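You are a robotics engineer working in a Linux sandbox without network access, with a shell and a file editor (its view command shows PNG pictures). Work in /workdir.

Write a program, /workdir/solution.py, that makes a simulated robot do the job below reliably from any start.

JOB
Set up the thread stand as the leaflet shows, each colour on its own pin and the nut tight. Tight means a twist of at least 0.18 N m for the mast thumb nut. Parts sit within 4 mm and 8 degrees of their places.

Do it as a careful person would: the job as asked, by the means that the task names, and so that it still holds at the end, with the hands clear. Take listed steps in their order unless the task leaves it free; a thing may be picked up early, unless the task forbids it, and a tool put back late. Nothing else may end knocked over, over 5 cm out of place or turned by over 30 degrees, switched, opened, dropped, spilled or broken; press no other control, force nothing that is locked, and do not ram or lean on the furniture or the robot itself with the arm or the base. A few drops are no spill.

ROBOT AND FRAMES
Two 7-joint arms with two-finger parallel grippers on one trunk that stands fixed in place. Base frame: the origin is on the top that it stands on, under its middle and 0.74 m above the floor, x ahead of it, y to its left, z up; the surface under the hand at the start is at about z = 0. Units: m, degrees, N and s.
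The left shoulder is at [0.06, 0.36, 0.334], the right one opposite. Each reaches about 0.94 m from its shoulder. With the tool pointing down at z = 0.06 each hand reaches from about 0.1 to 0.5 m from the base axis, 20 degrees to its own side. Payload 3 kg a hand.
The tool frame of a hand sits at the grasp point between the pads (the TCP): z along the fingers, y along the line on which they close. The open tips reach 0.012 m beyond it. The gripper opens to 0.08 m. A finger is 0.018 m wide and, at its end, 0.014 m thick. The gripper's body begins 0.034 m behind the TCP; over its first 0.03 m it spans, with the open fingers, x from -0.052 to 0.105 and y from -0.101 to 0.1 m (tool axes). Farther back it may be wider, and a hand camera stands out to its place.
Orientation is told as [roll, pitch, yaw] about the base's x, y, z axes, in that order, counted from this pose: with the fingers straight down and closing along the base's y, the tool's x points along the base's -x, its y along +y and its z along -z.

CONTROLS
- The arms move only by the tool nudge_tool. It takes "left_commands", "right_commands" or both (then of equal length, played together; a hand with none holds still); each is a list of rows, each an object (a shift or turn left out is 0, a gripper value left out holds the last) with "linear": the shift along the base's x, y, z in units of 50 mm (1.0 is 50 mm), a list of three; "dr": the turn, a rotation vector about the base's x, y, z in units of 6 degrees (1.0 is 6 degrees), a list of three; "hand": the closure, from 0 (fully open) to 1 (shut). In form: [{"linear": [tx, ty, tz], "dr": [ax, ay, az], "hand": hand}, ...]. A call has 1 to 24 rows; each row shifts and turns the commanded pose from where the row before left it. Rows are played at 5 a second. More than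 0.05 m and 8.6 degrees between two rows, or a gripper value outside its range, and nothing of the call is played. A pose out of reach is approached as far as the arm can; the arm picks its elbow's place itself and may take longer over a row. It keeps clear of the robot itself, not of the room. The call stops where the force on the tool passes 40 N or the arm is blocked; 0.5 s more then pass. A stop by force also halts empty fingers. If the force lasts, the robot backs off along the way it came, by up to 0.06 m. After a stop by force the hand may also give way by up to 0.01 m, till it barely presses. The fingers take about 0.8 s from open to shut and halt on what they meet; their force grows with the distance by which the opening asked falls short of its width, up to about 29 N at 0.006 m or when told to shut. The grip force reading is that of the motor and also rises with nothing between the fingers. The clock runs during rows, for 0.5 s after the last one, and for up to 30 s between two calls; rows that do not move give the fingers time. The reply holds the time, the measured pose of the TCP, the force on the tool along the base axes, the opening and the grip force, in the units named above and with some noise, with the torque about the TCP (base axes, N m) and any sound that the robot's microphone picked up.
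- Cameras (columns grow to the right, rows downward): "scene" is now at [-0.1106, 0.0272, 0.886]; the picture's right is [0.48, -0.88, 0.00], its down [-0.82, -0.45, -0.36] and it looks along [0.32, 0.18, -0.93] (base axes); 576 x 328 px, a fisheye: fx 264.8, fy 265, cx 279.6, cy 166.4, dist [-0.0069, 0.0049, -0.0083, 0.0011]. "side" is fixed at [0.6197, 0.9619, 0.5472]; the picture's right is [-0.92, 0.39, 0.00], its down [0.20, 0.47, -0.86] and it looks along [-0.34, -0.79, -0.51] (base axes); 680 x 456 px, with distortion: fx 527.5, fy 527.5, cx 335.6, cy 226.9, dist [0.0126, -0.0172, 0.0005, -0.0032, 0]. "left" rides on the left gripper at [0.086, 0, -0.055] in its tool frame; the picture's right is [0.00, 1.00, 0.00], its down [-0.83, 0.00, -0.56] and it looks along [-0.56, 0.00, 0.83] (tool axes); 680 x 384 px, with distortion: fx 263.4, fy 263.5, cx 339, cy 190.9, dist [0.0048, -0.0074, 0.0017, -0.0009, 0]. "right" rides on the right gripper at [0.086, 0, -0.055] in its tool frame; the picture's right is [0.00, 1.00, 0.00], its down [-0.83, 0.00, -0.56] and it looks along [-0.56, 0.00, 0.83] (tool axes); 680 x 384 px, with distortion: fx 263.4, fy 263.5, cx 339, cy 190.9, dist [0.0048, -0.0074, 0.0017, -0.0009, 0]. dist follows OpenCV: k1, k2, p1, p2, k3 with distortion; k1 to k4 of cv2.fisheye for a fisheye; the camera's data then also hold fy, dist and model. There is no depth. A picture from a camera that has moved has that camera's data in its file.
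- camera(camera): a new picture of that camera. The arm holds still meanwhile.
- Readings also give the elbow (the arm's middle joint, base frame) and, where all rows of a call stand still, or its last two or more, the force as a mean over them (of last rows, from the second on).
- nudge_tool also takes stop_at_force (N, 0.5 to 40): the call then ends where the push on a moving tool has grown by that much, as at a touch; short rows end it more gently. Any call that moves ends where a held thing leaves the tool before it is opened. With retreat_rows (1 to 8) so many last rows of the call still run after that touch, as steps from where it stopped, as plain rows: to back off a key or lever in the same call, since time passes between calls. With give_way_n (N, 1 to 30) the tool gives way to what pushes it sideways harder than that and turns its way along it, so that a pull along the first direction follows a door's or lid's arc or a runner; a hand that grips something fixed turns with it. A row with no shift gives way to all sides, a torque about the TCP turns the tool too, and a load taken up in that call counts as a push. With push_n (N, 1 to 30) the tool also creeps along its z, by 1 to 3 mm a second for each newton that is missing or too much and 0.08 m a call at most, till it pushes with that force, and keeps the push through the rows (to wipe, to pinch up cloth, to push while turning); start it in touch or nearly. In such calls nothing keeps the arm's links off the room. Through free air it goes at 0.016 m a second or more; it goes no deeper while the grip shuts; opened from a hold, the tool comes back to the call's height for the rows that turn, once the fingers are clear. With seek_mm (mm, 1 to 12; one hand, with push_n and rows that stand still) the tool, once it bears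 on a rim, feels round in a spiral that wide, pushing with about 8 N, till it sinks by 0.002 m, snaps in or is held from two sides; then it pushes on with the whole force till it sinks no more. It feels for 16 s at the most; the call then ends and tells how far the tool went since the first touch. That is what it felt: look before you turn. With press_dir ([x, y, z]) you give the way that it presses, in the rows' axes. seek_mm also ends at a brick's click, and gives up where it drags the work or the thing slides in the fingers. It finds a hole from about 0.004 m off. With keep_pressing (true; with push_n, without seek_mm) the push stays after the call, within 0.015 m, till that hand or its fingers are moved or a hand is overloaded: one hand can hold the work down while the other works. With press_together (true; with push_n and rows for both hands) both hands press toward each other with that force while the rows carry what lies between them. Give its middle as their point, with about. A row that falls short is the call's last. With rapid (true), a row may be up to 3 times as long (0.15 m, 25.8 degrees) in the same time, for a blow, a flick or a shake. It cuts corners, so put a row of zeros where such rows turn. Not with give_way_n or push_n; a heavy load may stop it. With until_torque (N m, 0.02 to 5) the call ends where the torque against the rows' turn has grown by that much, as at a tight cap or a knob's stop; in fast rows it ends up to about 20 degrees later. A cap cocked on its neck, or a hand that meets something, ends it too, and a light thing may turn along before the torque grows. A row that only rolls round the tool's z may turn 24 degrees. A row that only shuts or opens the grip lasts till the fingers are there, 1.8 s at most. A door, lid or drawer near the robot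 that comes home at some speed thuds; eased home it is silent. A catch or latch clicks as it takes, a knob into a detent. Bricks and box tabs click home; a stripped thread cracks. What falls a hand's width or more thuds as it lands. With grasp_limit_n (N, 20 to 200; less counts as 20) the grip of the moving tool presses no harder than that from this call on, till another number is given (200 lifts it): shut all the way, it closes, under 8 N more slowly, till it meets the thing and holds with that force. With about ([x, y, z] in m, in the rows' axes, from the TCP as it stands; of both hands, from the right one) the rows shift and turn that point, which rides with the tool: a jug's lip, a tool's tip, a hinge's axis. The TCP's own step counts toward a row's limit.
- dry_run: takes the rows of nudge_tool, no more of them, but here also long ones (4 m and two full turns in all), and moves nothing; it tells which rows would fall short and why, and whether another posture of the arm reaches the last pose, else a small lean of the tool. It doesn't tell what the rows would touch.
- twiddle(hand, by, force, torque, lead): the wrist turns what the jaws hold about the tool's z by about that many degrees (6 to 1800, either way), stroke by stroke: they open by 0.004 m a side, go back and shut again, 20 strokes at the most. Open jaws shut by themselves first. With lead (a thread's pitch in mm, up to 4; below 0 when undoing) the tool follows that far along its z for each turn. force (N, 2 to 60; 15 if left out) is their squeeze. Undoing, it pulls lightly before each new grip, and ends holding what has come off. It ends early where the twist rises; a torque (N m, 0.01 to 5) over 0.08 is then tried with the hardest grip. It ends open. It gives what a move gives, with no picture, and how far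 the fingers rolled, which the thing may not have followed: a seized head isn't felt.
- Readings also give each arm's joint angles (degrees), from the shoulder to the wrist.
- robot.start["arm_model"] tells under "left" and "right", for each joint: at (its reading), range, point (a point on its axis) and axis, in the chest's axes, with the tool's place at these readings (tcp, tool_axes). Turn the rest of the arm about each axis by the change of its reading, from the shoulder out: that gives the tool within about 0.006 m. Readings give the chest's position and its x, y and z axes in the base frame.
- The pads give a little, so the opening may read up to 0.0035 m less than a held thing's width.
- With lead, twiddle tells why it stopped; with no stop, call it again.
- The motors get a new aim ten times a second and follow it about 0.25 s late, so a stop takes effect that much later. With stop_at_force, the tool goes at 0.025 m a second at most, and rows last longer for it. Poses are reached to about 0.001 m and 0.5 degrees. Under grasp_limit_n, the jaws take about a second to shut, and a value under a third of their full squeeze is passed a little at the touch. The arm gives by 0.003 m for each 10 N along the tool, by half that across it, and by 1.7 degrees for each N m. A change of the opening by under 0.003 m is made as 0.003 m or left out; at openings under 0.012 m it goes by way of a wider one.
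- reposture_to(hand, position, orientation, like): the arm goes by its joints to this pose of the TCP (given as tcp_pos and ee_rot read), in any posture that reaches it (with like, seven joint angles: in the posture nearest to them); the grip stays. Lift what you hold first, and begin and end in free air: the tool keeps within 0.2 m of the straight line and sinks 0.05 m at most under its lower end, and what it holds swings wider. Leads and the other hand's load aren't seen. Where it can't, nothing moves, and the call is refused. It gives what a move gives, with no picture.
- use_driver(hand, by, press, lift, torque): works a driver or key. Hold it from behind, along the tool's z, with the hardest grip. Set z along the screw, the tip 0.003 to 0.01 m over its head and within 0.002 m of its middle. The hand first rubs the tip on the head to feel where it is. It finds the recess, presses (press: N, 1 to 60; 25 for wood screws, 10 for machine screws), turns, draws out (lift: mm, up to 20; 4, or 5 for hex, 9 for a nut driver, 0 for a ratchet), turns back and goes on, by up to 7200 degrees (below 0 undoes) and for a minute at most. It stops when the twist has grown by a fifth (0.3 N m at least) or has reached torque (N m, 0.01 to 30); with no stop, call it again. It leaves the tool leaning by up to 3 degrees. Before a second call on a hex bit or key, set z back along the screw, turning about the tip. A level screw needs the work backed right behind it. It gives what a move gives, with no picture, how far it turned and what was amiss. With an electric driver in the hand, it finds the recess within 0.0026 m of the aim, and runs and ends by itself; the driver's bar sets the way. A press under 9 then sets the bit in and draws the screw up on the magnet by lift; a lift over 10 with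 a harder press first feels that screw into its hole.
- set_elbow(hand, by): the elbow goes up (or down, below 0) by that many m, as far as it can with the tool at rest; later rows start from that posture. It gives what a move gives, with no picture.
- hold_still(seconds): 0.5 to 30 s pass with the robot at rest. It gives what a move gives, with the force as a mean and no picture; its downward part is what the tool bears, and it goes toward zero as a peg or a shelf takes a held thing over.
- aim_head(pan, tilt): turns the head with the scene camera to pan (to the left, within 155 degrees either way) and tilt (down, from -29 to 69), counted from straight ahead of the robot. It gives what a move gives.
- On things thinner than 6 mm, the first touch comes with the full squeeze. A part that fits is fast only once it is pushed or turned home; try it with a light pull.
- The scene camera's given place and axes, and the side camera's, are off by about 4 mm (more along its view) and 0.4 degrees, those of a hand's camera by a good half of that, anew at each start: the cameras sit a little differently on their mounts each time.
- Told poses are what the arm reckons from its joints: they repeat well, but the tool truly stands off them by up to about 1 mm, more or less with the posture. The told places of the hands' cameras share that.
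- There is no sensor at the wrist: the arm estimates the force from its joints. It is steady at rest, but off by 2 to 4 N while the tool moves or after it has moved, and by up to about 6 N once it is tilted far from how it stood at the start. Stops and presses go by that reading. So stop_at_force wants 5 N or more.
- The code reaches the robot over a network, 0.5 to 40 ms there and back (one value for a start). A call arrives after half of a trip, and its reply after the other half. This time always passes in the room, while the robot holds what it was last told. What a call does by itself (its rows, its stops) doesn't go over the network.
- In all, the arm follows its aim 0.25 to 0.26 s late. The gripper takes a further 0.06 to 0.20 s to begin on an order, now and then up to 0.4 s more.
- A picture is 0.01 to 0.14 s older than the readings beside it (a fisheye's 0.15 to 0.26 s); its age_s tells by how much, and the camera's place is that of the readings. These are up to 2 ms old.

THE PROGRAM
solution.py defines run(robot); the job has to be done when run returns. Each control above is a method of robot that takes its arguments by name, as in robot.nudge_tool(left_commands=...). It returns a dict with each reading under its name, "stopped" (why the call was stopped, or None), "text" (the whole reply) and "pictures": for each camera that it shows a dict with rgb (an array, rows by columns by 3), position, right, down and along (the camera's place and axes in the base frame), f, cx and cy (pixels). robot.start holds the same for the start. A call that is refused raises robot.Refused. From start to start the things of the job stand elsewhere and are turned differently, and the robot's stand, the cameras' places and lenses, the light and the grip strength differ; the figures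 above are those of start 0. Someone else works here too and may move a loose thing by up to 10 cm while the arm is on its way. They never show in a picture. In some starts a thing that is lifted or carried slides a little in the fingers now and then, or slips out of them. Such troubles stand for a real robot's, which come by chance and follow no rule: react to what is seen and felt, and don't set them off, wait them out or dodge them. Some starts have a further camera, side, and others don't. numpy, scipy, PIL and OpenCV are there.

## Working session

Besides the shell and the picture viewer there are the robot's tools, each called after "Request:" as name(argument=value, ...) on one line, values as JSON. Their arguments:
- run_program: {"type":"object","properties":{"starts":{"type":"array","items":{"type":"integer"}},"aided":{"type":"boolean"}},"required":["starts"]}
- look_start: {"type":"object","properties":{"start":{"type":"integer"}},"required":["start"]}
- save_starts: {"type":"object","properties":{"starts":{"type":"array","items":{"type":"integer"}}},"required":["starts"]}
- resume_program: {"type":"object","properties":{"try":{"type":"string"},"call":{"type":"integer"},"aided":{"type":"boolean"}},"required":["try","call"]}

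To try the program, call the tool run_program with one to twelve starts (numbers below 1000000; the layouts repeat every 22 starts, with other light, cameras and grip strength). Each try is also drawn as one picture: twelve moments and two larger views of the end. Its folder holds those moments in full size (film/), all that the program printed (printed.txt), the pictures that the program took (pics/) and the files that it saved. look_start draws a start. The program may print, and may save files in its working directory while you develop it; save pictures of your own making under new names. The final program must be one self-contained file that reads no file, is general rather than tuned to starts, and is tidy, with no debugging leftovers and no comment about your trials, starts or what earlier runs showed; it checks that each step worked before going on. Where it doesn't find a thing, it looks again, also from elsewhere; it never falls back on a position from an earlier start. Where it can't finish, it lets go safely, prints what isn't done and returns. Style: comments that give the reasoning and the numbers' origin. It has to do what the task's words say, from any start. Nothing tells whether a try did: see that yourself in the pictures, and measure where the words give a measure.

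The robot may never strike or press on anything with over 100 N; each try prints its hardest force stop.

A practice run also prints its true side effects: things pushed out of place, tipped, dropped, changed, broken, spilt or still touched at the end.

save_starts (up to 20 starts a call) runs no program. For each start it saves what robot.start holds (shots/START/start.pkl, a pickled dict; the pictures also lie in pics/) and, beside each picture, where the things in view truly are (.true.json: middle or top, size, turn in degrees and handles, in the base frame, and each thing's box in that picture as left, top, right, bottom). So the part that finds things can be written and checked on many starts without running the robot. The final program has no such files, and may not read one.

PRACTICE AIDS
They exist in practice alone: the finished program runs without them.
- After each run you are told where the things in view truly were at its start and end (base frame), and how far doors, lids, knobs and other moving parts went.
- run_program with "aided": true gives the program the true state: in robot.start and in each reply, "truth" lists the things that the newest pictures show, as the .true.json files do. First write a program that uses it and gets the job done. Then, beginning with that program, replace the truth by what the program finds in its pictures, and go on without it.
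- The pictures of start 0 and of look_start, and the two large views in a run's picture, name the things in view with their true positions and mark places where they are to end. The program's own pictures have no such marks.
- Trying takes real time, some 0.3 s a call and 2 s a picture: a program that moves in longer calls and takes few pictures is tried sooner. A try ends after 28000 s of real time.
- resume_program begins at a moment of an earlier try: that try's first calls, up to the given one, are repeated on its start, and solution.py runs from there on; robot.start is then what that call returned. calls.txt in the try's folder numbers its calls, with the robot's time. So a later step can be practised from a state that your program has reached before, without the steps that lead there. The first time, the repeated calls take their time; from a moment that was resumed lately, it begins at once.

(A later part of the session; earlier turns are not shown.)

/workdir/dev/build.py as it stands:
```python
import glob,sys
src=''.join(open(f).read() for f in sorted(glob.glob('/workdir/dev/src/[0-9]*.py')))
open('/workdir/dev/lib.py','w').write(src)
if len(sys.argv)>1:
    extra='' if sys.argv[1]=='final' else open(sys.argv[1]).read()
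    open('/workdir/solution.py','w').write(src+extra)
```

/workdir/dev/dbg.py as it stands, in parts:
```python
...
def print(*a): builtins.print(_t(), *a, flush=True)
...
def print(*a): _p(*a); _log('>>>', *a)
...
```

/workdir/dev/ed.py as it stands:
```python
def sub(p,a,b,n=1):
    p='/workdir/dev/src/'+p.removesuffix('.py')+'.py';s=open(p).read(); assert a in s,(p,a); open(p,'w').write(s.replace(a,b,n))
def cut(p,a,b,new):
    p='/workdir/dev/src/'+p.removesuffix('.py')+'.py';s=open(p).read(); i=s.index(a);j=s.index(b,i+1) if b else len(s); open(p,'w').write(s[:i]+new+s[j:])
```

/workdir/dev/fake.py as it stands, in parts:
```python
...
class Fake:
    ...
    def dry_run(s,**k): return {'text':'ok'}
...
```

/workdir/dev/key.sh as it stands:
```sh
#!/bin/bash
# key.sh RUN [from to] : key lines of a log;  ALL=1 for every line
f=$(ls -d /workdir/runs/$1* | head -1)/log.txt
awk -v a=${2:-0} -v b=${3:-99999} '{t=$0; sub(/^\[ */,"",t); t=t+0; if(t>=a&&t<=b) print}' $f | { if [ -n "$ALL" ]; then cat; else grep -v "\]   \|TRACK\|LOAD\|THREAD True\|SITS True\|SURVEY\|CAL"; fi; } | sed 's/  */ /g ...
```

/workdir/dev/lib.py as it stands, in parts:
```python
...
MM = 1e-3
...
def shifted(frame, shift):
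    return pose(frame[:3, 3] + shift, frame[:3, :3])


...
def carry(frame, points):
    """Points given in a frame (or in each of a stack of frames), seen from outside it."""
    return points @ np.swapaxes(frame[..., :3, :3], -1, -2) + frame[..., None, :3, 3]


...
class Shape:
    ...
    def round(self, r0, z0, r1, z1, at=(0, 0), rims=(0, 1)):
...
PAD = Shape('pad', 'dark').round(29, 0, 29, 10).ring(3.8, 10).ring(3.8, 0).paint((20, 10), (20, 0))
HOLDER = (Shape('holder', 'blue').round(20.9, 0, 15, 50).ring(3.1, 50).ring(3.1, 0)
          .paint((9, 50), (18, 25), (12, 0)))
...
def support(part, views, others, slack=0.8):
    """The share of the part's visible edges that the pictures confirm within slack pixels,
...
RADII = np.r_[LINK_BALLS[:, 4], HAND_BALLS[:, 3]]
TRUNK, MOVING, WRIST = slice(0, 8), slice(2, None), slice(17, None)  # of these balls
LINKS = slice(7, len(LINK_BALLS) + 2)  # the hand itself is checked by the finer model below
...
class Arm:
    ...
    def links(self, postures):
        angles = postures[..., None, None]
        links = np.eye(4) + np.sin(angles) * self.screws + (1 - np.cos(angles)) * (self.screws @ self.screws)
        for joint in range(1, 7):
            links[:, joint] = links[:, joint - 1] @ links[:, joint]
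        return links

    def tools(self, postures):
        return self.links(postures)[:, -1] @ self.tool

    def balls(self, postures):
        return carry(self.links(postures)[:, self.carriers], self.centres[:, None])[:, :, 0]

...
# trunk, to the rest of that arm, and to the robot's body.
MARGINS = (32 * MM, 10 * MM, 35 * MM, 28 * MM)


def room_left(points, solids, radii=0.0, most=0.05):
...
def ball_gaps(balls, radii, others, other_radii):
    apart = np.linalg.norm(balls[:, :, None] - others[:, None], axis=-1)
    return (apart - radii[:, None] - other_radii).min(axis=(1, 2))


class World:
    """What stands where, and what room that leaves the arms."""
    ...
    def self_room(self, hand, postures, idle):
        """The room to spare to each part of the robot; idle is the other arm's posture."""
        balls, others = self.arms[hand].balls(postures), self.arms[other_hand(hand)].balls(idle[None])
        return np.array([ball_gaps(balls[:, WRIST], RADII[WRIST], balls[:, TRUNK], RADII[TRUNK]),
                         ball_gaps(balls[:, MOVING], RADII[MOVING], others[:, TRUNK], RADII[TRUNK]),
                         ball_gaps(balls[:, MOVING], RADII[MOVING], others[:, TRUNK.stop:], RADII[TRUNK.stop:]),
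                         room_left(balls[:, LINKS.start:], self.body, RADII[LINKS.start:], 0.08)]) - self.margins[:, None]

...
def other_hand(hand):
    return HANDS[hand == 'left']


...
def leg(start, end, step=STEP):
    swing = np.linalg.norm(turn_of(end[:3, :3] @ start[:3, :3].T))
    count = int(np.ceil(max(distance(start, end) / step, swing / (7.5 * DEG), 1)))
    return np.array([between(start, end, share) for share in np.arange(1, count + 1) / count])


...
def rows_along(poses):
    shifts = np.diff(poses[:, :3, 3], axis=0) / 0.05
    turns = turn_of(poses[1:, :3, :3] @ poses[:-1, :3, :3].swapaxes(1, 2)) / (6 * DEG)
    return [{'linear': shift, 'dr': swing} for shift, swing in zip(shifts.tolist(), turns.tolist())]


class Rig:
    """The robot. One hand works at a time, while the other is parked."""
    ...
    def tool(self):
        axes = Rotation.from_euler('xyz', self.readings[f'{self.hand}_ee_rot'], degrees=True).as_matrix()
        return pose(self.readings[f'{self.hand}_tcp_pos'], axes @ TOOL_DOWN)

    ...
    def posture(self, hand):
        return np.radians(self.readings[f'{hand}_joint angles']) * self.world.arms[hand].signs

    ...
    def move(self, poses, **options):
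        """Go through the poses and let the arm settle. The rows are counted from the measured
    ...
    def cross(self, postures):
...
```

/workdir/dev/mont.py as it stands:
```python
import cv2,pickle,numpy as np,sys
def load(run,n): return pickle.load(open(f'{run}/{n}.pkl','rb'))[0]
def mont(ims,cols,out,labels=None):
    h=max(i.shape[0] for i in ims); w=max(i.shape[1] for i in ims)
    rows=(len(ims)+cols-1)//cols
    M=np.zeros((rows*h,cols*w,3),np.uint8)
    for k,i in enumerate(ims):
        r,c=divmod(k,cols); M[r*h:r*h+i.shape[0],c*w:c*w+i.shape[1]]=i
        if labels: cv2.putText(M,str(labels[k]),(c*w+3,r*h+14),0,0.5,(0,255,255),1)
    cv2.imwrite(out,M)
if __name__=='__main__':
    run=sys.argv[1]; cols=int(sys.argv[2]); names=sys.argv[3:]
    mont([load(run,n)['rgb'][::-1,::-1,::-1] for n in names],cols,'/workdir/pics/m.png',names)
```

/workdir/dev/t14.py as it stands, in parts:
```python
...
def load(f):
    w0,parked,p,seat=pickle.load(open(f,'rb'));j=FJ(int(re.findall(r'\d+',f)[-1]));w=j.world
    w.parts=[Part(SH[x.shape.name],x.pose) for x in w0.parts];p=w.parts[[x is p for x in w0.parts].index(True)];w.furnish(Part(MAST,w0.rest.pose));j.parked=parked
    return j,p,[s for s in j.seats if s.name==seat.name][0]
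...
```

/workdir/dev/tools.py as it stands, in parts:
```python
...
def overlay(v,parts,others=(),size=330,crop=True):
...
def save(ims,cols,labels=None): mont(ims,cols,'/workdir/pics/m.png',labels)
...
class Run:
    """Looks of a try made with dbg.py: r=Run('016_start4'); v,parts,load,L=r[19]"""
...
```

```bash
cd /workdir/dev; grep -h "repos .* rooms" ../runs/02[0-4]_*/log.txt | sed 's/.*rooms \[\(.*\)\].*/\1/' | python3 -c "
import sys,numpy as np
a=np.array([[float(x) for x in l.split()] for l in sys.stdin]);print(len(a))
for k in range(4): print(k,a[np.argsort(a[:,k])[:8]].astype(int).tolist())
"; grep -h "REFUSED" ../runs/02[0-4]_*/log.txt | sed 's/  */ /g' | sed 's/.*REFUSED reposture_to//; s/it found no way there; nothing moved//' | sort | uniq | head -40; ./key.sh 024_start66 80 330 | grep -v TOOK;  ./key.sh 024_start67 80 380 | grep -v TOOK
```

```text
907
0 [[18, 456, 416, 52], [18, 456, 404, 52], [21, 391, 337, 52], [23, 402, 349, 52], [24, 456, 449, 52], [31, 407, 352, 52], [33, 388, 439, 52], [37, 389, 332, 52]]
1 [[293, 14, 60, 52], [266, 22, 87, 52], [259, 22, 120, 52], [298, 23, 27, 52], [283, 26, 106, 51], [233, 29, 148, 51], [272, 33, 120, 52], [274, 34, 96, 52]]
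2 [[302, 61, 3, 52], [225, 281, 11, 52], [225, 276, 13, 52], [314, 110, 14, 52], [325, 69, 21, 52], [301, 73, 25, 52], [298, 23, 27, 52], [114, 434, 28, 52]]
3 [[167, 55, 169, 19], [208, 40, 123, 23], [233, 29, 148, 51], [283, 26, 106, 51], [130, 411, 430, 52], [207, 290, 277, 52], [260, 188, 159, 52], [263, 241, 203, 52]]
 left  [ 180.3 -279.1 162.5] q [-64. 29. -13. 106. -19. 45. 98.] rooms [291. 30. 58. 38.]
 left  [ 209.4 -398.9 168.4] q [-68. 46. -11. 79. -12. 45. 85.] rooms [308. 20. 1. 19.]
 left  [ 220.1 -299.8 160. ] q [-57. 36. -22. 96. 17. 51. 74.] rooms [305. 13. 24. 36.]
 left  [ 220.1 -299.8 161.5] q [-69. 34. -6. 97. -9. 49. 91.] rooms [307. 39. 25. 48.]
 left  [ 220.1 -299.8 161.5] q [-70. 31. -6. 102. -8. 41. 61.] rooms [304. 34. 38. 45.]
 left  [ 220.1 -299.8 161.5] q [-71. 31. -5. 103. -7. 39. 50.] rooms [303. 29. 41. 33.]
 left  [ 232.2 -299.3 160. ] q [-56. 36. -22. 95. 17. 52. 75.] rooms [294. 25. 25. 47.]
 left  [ 232.2 -299.3 160. ] q [-56. 36. -22. 95. 17. 52. 75.] rooms [311. 25. 28. 47.]
 left  [ 232.2 -299.3 160. ] q [-75. 34. 0. 96. 0. 50. 35.] rooms [277. 8. 31. 20.]
 left  [ 232.2 -299.3 161.5] q [-68. 34. -6. 96. -9. 50. 92.] rooms [303. 50. 23. 52.]
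 left  [ 232.2 -299.3 161.5] q [-69. 31. -5. 102. -7. 40. 51.] rooms [301. 37. 45. 42.]
 left  [ 232.2 -299.3 161.5] q [-70. 31. -4. 103. -6. 38. 40.] rooms [291. 30. 50. 31.]
 left  [ 232.2 -299.3 162.5] q [-63. 29. -12. 110. -14. 26. 49.] rooms [288. 37. 67. 41.]
 left  [ 243.8 -358.7 168.4] q [-64. 40. -12. 89. -14. 42. 90.] rooms [307. 58. 11. 52.]
 left  [ 265. -375.4 173. ] q [-66. 41. -11. 89. 28. 33. 101.] rooms [325. 15. 28. 52.]
 left reposture_to was refused: 
 right  [ 504.8 -115.8 286.7] q [ 83. -5. -61. 130. 24. 57. 23.] rooms [177. 418. 332. 52.]
 right reposture_to was refused: 
[ 83.8 34 c59 p16] >>> survey 18 parts
[ 83.8 40 c59 p16] PLAN right pad [340.6 -14.1 9.3] tilt 0.0 yaw -0.2 s0.92 -> pad for black cost 3.1
[ 159.3 46 c85 p21] PLAN right pad [229.3 -9. 9.7] tilt 0.0 yaw -0.0 s0.91 -> pad for white cost 2.9
[ 208.3 54 c109 p26] PLAN right pad [ 253.4 -102.6 9.3] tilt 0.0 yaw -0.0 s0.93 -> pad for green cost 3.4
[ 258.0 58 c133 p31] PLAN left pad [ 137.8 -190.2 0. ] tilt 0.0 yaw 0.0 s0.82 -> pad for khaki cost 5.9
[ 316.5 61 c163 p36] PLAN right holder [415.9 -92.5 9.4] tilt 0.1 yaw -0.0 s0.97 -> holder for black cost 2.8
[ 131.2 45 c85 p28] >>> survey 18 parts
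[ 131.2 48 c85 p28] PLAN right pad [ 320.6 -140.3 8.2] tilt 0.0 yaw -0.1 s0.98 -> pad for black cost 3.3
[ 180.7 55 c109 p33] PLAN left pad [ 180.1 -102.4 2.4] tilt 0.0 yaw 0.1 s0.96 -> pad for white cost 3.6
[ 240.7 62 c138 p38] PLAN left pad [ 340.4 -292.7 9.2] tilt 0.0 yaw -0.1 s0.98 -> pad for green cost 7.9
[ 291.5 66 c163 p43] PLAN left pad [ 180.3 -279.1 4.8] tilt 0.0 yaw 0.0 s0.83 -> pad for khaki cost 8.0
[ 298.4 66 c166 p43] REFUSED reposture_to left it found no way there; nothing moved [ 180.3 -279.1 162.5] q [-64. 29. -13. 106. -19. 45. 98.] rooms [291. 30. 58. 38.]
[ 340.9 68 c188 p48] PLAN right holder [ 403.6 -207.3 8.8] tilt 0.0 yaw 0.0 s0.98 -> holder for black cost 2.6
[ 355.3 69 c197 p49] MOVED holder [ 460.5 -293.9 9. ] tilt 0.1 yaw 0.1 s0.92 by 47
```

```bash
cd /workdir/dev; sed -n 105,116p ../runs/024_start68/calls.txt; cat > /tmp/x.py <<'EOF'

def run(robot):
    np.set_printoptions(precision=1, suppress=True)
    rig = Rig(robot); rig.hand = 'left'
    print(rig.tool[:3,3]*1e3, np.degrees(rig.posture('left')), np.degrees(rig.posture('right')))
    arm = rig.world.arms['left']
    q = np.radians([-56, 36, -22, 95, 17, 52, 75.])
    goal = arm.tools(q[None])[0]
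    rows = rows_along(np.r_[[rig.tool], leg(rig.tool, goal)])
    print(robot.dry_run(left_commands=rows)['text'])
    q0 = rig.posture('left')
    for s in (1, .9, .8, .7, .6, .5, .4):
        try:
            rig.cross([q0 + s*(q-q0)]); print('ok', s); break
        except Mishap as e: print(s, 'refused', (rig.world.self_room('left', (q0+s*(q-q0))[None], rig.posture('right'))[:,0]+rig.world.margins)*1e3)
    print(rig.tool[:3,3]*1e3, np.degrees(rig.posture('left')))
    rig.move(leg(rig.tool, goal)); print(rig.readings['text'][:900])
    print(rig.tool[:3,3]*1e3, np.degrees(rig.posture('left')))
    for dy in (-0.03, -0.06, -0.09, -0.12):
        print(dy, robot.dry_run(left_commands=rows_along(np.r_[[rig.tool], leg(rig.tool, shifted(rig.tool, [0, dy, 0]))]))['text'][:300])
    print(robot.dry_run(left_commands=rows_along(np.r_[[rig.tool], leg(rig.tool, shifted(rig.tool, [0, 0, -.13]))]))['text'][:300])
    try: rig.cross([q0]); print('back ok')
    except Mishap as e: print('back', e)
EOF
python3 build.py /tmp/x.py
```

```text
105 193.6 s camera
106 202.5 s nudge_tool
107 204.1 s reposture_to
108 213.4 s reposture_to
109 223.0 s reposture_to
110 232.7 s reposture_to
111 242.6 s reposture_to
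112 243.9 s reposture_to
113 246.1 s reposture_to
114 247.3 s reposture_to
115 248.6 s nudge_tool
116 250.0 s reposture_to
```

Request:
resume_program(try="024_start68", call=107)

```text
start 68: the program crashed; ended at 204 s after 1 calls; force stops 0; side effects: none; picture: runs/025_start68/film.png
truly, at the start (base frame, m): thread stand base middle [0.355, -0.05, 0.045], turned -90.0 degrees; cone pad middle [0.253, -0.212, 0.013], turned -90.0 degrees; cone holder middle [0.479, -0.395, 0.033], turned 156.0 degrees; overlock cone middle [0.446, 0.107, 0.067], turned 6.0 degrees; cone pad middle [0.232, -0.3, 0.013], turned 135.0 degrees; cone holder middle [0.415, -0.29, 0.033], turned -90.0 degrees; overlock cone middle [0.185, 0.22, 0.059], turned 143.0 degrees; cone pad middle [0.222, -0.39, 0.013], turned 88.0 degrees; cone holder middle [0.387, -0.358, 0.033], turned 87.0 degrees; overlock cone middle [0.246, 0.126, 0.067], turned -11.0 degrees; cone pad middle [0.339, -0.243, 0.013], turned -3.0 degrees; cone holder middle [0.469, -0.195, 0.033], turned -162.0 degrees; overlock cone middle [0.383, 0.193, 0.067], turned 89.0 degrees; square mast middle [0.483, -0.345, 0.118], turned -90.0 degrees; thread guide arm middle [0.32, 0.31, 0.018], turned 0.0 degrees; thread guide arm middle [0.32, 0.36, 0.018], turned 0.0 degrees
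truly, at the end (base frame, m): thread stand base middle [0.355, -0.05, 0.045], turned -90.0 degrees; cone pad middle [0.297, 0.009, 0.019], turned -91.0 degrees; cone holder middle [0.479, -0.395, 0.033], turned 156.0 degrees; overlock cone middle [0.446, 0.107, 0.067], turned 6.0 degrees; cone pad middle [0.232, -0.3, 0.013], turned 134.0 degrees; cone holder middle [0.415, -0.29, 0.033], turned -90.0 degrees; overlock cone middle [0.185, 0.22, 0.059], turned 143.0 degrees; cone pad middle [0.222, -0.39, 0.013], turned 88.0 degrees; cone holder middle [0.387, -0.358, 0.033], turned 87.0 degrees; overlock cone middle [0.246, 0.126, 0.067], turned -11.0 degrees; cone pad middle [0.297, -0.107, 0.019], turned -3.0 degrees; cone holder middle [0.469, -0.195, 0.033], turned -162.0 degrees; overlock cone middle [0.383, 0.193, 0.067], turned 89.0 degrees; square mast middle [0.484, -0.345, 0.118], turned -90.0 degrees; thread guide arm middle [0.32, 0.31, 0.018], turned 0.0 degrees; thread guide arm middle [0.32, 0.36, 0.018], turned 0.0 degrees
[ 378.  -174.6  169.5] [-45.8  26.6 -12.6 106.7  -3.7  52.   64.2] [-23.6 -34.   -0.1 156.3  -0.1  57.5 -23.5]
every row is in reach
Traceback (most recent call last):
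  File "solution.py", line 2024, in run
    rig.cross([q0 + s*(q-q0)]); print('ok', s); break
    ~~~~~~~~~^^^^^^^^^^^^^^^^^
  File "solution.py", line 1358, in cross
    for posture, tool in zip(postures, arm.tools(postures)):
                                       ~~~~~~~~~^^^^^^^^^^
  File "solution.py", line 794, in tools
    return self.links(postures)[:, -1] @ self.tool
           ~~~~~~~~~~^^^^^^^^^^
  File "solution.py", line 787, in links
    angles = postures[..., None, None]
             ~~~~~~~~^^^^^^^^^^^^^^^^^
TypeError: list indices must be integers or slices, not tuple
```

```bash
cd /workdir/dev; sed -i 's/rig.cross(\[q0 + s\*(q-q0)\])/rig.cross((q0 + s*(q-q0))[None])/; s/rig.cross(\[q0\])/rig.cross(q0[None])/' /tmp/x.py; python3 build.py /tmp/x.py
```

```text
(no output)
```

Request:
resume_program(try="024_start68", call=107)

```text
start 68: the program ran to its end; ended at 209 s after 11 calls; force stops 0; side effects: none; picture: runs/026_start68/film.png
truly, at the start (base frame, m): thread stand base middle [0.355, -0.05, 0.045], turned -90.0 degrees; cone pad middle [0.253, -0.212, 0.013], turned -90.0 degrees; cone holder middle [0.479, -0.395, 0.033], turned 156.0 degrees; overlock cone middle [0.446, 0.107, 0.067], turned 6.0 degrees; cone pad middle [0.232, -0.3, 0.013], turned 135.0 degrees; cone holder middle [0.415, -0.29, 0.033], turned -90.0 degrees; overlock cone middle [0.185, 0.22, 0.059], turned 143.0 degrees; cone pad middle [0.222, -0.39, 0.013], turned 88.0 degrees; cone holder middle [0.387, -0.358, 0.033], turned 87.0 degrees; overlock cone middle [0.246, 0.126, 0.067], turned -11.0 degrees; cone pad middle [0.339, -0.243, 0.013], turned -3.0 degrees; cone holder middle [0.469, -0.195, 0.033], turned -162.0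 degrees; overlock cone middle [0.383, 0.193, 0.067], turned 89.0 degrees; square mast middle [0.483, -0.345, 0.118], turned -90.0 degrees; thread guide arm middle [0.32, 0.31, 0.018], turned 0.0 degrees; thread guide arm middle [0.32, 0.36, 0.018], turned 0.0 degrees
truly, at the end (base frame, m): thread stand base middle [0.355, -0.05, 0.045], turned -90.0 degrees; cone pad middle [0.297, 0.009, 0.019], turned -91.0 degrees; cone holder middle [0.479, -0.395, 0.033], turned 156.0 degrees; overlock cone middle [0.446, 0.107, 0.067], turned 6.0 degrees; cone pad middle [0.232, -0.3, 0.013], turned 134.0 degrees; cone holder middle [0.415, -0.29, 0.033], turned -90.0 degrees; overlock cone middle [0.185, 0.22, 0.059], turned 143.0 degrees; cone pad middle [0.222, -0.39, 0.013], turned 88.0 degrees; cone holder middle [0.387, -0.358, 0.033], turned 87.0 degrees; overlock cone middle [0.246, 0.126, 0.067], turned -11.0 degrees; cone pad middle [0.297, -0.107, 0.019], turned -3.0 degrees; cone holder middle [0.469, -0.195, 0.033], turned -162.0 degrees; overlock cone middle [0.383, 0.193, 0.067], turned 89.0 degrees; square mast middle [0.484, -0.345, 0.118], turned -90.0 degrees; thread guide arm middle [0.32, 0.31, 0.018], turned 0.0 degrees; thread guide arm middle [0.32, 0.36, 0.018], turned 0.0 degrees
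[ 378.  -174.6  169.5] [-45.8  26.6 -12.6 106.7  -3.7  52.   64.2] [-23.6 -34.   -0.1 156.3  -0.1  57.5 -23.5]
every row is in reach
1 refused [361.2  43.3  59.9  80. ]
0.9 refused [358.6  61.8  56.3  80. ]
ok 0.8
[ 272.6 -275.6  164.3] [-53.7  34.3 -20.4  97.2  13.1  52.3  72.9]
time_s: 207.5
left_tcp_pos: [0.2406, -0.2989, 0.1649]
left_ee_rot: [0.2, 0.4, -159.5]
left_ft_force: [-0.9, 2.1, 1.7]
left_mean force: [-1.13, 1.57, 2.06]
left_wrist_torque: [-0.11, 0.0, -0.07]
left_finger_gap: 0.069
left_grasp_force: 0.1
left_joint angles: [30.8, 51.2, 56.5, 92.4, -47.5, 63.0, -59.0]
left_elbow: [0.2611, 0.16, 0.4969]
right_tcp_pos: [0.3797, -0.5005, 0.3]
right_ee_rot: [-0.1, -0.2, -0.2]
right_ft_force: [-0.6, -1.3, 0.9]
right_mean force: [-0.61, -1.3, 0.97]
right_wrist_torque: [0.28, 0.0, 0.0]
right_finger_gap: 0.0801
right_grasp_force: 0.0
right_joint angles: [-23.6, -34.0, -0.1, 156.3, -0.1, 57.5, -23.5]
right_elbow: [-0.039, -0.317, 0.642]
left joints allow a turn about the tool's z of: [150.0, -20.0]
chest position: [-0.0002, 0.0, 0.3339]
chest axes: [[1.0, 0.0, 0.0], [0.0, 1.0, 0.0], [0.0, 0.0, 1.0]]
head pan, tilt: [-21.2, 48.9]
[ 240.6 -298.9  164.9] [-30.8  51.2 -56.5  92.4  47.5  63.   59. ]
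-0.03 every row is in reach
-0.06 left hand would fall short: row 2 (row 2: the arm would meet the other arm; short by 0.03 m and 0.0 degrees; no clear posture reaches the last pose from here; it does with the tool turned by [-14.0, 6.0, 0.0] degrees about the base axes)
-0.09 left hand would fall short: row 2, 3, 4 (row 2: the arm would meet the other arm; short by 0.023 m and 0.0 degrees; no clear posture reaches the last pose from here; it does with the tool turned by [-28.0, -10.0, 0.0] degrees about the base axes)
-0.12 left hand would fall short: row 2, 3, 4 (row 2: the arm would meet the other arm; short by 0.03 m and 0.0 degrees; no clear posture reaches the last pose from here; it does with the tool turned by [-28.0, -10.0, 0.0] degrees about the base axes)
every row is in reach
back ok
```

```bash
cd /workdir/dev; cat > /tmp/a.py <<'EOF'
from tools import *
w=World(pickle.load(open('/workdir/shots/2/start.pkl','rb')))
def skel(h,q):
    a=w.arms[h];L=a.links(q[None])[0];s=a.shoulder
    P=lambda j,p:carry(L[j],np.array([p])+s)[0]
    T=a.tools(q[None])[0]
    return np.array([s*[1,1,0],s,P(3,[.0825,0,.316]),P(4,[0,0,.70]),P(5,[-.088,0,.70]),T[:3,3]])
def segs(k): return [np.linspace(k[i],k[i+1],25) for i in range(5)]
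D=[]
for f in glob.glob('/workdir/runs/02[0-4]*/postures.pkl'):
    f=open(f,'rb')
    try:
        while True: D.append(pickle.load(f))
    except EOFError: pass
qi=np.radians([-23.6,-34,-.1,156.3,-.1,57.5,-23.5]);q0=np.radians([-45.8,26.6,-12.6,106.7,-3.7,52.,64.2]);q=np.radians([-56, 36, -22, 95, 17, 52, 75.])
D+=[('left',q0+.9*(q-q0),qi,0,'refused'),('left',q0+.8*(q-q0),qi,0,'ok'),('left',np.radians([-30.8,51.2,-56.5,92.4,47.5,63,59]),qi,0,'ok')]
M=[];W=[]
for h,q,i,g,what in D:
    a,b=segs(skel(h,q)),segs(skel(other_hand(h),i))
    m=np.array([[cdist(x,y).min() for y in b] for x in a]);
    if m.min()<.3: M.append(m);W.append(what)
M=np.array(M)*1e3;W=np.array(W)
print(len(M),(W=='refused').sum());print('min over ok');print(M[W=='ok'].min(0))
for m in M[W=='refused']: print(np.unravel_index(m.argmin(),m.shape),m.min().round(),(m-M[W=='ok'].min(0)).min().round(), m[3:].round().astype(int).tolist(), m[2].round())
print(M[-3:].round())
EOF
PYTHONPATH=$PYTHONPATH:. python3 /tmp/a.py | sed 's/np.int64//g'
```

```text
193 16
min over ok
[[720.  695.6 559.2 559.2 541.7]
 [450.4 433.1 458.3 552.  541.7]
 [237.8 247.6 248.7 270.9 284.2]
 [192.9 192.9 191.2 190.6 199.5]
 [144.7 189.5 191.2 190.6 159.1]]
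((4), (0)) 145.0 -12.0 [[216, 216, 253, 263, 279], [145, 194, 253, 263, 279]] [235. 235. 306. 336. 367.]
((4), (0)) 183.0 -23.0 [[186, 186, 215, 226, 249], [183, 183, 215, 226, 249]] [224. 224. 277. 298. 327.]
((4), (0)) 183.0 -14.0 [[220, 220, 224, 229, 242], [183, 210, 224, 229, 242]] [234. 234. 283. 302. 329.]
((4), (0)) 183.0 -12.0 [[213, 213, 237, 247, 266], [183, 204, 237, 247, 259]] [235. 235. 303. 326. 353.]
((4), (0)) 183.0 -13.0 [[210, 210, 239, 250, 271], [183, 202, 239, 250, 262]] [235. 235. 306. 331. 357.]
((4), (0)) 183.0 -23.0 [[186, 186, 215, 226, 249], [183, 183, 215, 226, 249]] [224. 224. 277. 298. 327.]
((4), (0)) 182.0 -36.0 [[186, 186, 215, 226, 249], [182, 182, 215, 226, 249]] [212. 212. 274. 300. 333.]
((4), (0)) 183.0 0.0 [[235, 235, 270, 279, 294], [183, 219, 270, 279, 272]] [252. 252. 335. 360. 380.]
((4), (0)) 166.0 -37.0 [[166, 166, 206, 220, 245], [166, 166, 206, 220, 204]] [210. 210. 279. 294. 308.]
((4), (0)) 154.0 -62.0 [[185, 185, 189, 191, 199], [154, 183, 189, 191, 196]] [186. 186. 250. 265. 284.]
((4), (0)) 184.0 -18.0 [[228, 228, 214, 214, 215], [184, 219, 214, 214, 205]] [229. 229. 275. 286. 302.]
((4), (0)) 171.0 -31.0 [[174, 174, 215, 231, 256], [171, 171, 215, 231, 256]] [216. 216. 277. 301. 332.]
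((4), (0)) 171.0 -22.0 [[209, 209, 225, 232, 247], [171, 198, 225, 232, 247]] [226. 226. 283. 305. 334.]
((4), (0)) 171.0 -19.0 [[205, 205, 235, 246, 266], [171, 195, 235, 246, 262]] [228. 228. 299. 325. 353.]
((4), (0)) 171.0 -19.0 [[202, 202, 237, 250, 272], [171, 193, 237, 250, 265]] [228. 228. 303. 330. 358.]
((4), (0)) 210.0 -0.0 [[214, 214, 219, 226, 244], [210, 211, 219, 226, 244]] [247. 247. 284. 300. 327.]
[[[720. 714. 750. 876. 918.]
  [559. 508. 514. 621. 675.]
  [247. 247. 284. 300. 327.]
  [214. 214. 219. 226. 244.]
  [210. 211. 219. 226. 244.]]

 [[720. 714. 750. 876. 918.]
  [566. 514. 520. 626. 680.]
  [264. 264. 293. 306. 331.]
  [235. 235. 227. 231. 245.]
  [228. 231. 227. 231. 245.]]

 [[720. 714. 750. 876. 918.]
  [581. 558. 568. 626. 671.]
  [248. 248. 277. 290. 314.]
  [193. 193. 212. 222. 246.]
  [190. 190. 212. 222. 246.]]]
```

```bash
cd /workdir/dev; python3 - <<'EOF'
from ed import *
sub('6_room', '''        return np.array([ball_gaps(balls[:, WRIST], RADII[WRIST], balls[:, TRUNK], RADII[TRUNK]),
                         ball_gaps(balls[:, MOVING], RADII[MOVING], others[:, TRUNK], RADII[TRUNK]),
''', '''        off_shoulder = np.linalg.norm(balls[:, WRIST_CENTRE] - self.arms[other_hand(hand)].shoulder, axis=1) - WRIST_BERTH
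        return np.array([ball_gaps(balls[:, WRIST], RADII[WRIST], balls[:, TRUNK], RADII[TRUNK]),
                         np.minimum(ball_gaps(balls[:, MOVING], RADII[MOVING], others[:, TRUNK], RADII[TRUNK]), off_shoulder),
''')
sub('6_room', "MARGINS = (32 * MM, 10 * MM, 35 * MM, 28 * MM)\n", "MARGINS = (32 * MM, 10 * MM, 35 * MM, 28 * MM)\nWRIST_BERTH = 0.25  # and it keeps a wrist's centre this far from the other shoulder's\n")
sub('5_arm', "TRUNK, MOVING, WRIST = slice(0, 8), slice(2, None), slice(17, None)  # of these balls", "TRUNK, MOVING, WRIST, WRIST_CENTRE = slice(0, 8), slice(2, None), slice(17, None), 19  # of these balls")
EOF
python3 build.py; cat > /tmp/a.py <<'EOF'
from tools import *
ims=[]
for run,ns in (('024_start69',range(1,7)),):
    r=Run(run)
    parts=r[29][1]+[P(PAD,220,-299,8.5)]
    for n in ns:
        v,_,load,l=r[n];v.camera.offset=r.L[29]['offset'] if l['hand']==r.L[29]['hand'] else v.camera.offset
        print(n,l['hand'],l['tool'][:3,3]*1e3,support(parts[-1],[v],parts))
for n in (7,8,9,10,11,12,29,79,83,84):
    v,pp,load,l=r[n]
    print(n,l['hand'],l['tool'][:3,3]*1e3,support(parts[-1],[v],parts))
    if n in (7,8,10,11): ims.append(overlay(v,parts[-1:],parts,crop=False))
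    if n in (79,84): ims.append(overlay(v,[p for p in pp if p.shape is HOLDER],pp,crop=False))
save(ims,2)
EOF
PYTHONPATH=$PYTHONPATH:. python3 /tmp/a.py | sed 's/np.float64//g'
```

```text
1 left [287.3  79.9 297.4] ((0.14770452964962733), (1.0))
2 left [287.6 300.1 297.5] (0.0, 0.0)
3 left [287.3 520.  297.3] (0.0, 0.0)
4 left [357.3 520.2 285.1] (0.0, 0.0)
5 left [356.8 300.  284.6] (0.0, 0.0)
6 left [356.5  79.7 284.9] (0.0, 0.0)
7 right [ 287.8 -420.2  297.2] ((0.4225988564911701), (1.0))
8 right [ 287.2 -219.6  297.3] ((0.7432104477022008), (1.0))
9 right [287.4 -19.6 297. ] ((0.5309834611284253), (1.0))
10 right [356.9 -20.4 285.3] (0.0, 0.0)
11 right [ 357.6 -219.3  284.7] (0.0, 0.0)
12 right [ 356.6 -419.8  284.3] (0.0, 0.0)
29 right [ 341.1 -211.4  159.7] (0.0, 0.0)
79 right [ 437.2 -403.5   82.6] ((0.0), (1.0))
83 right [ 437.4 -403.2  161. ] ((0.0), (1.0))
84 right [ 437.1 -404.1   82.7] ((0.0), (1.0))
```

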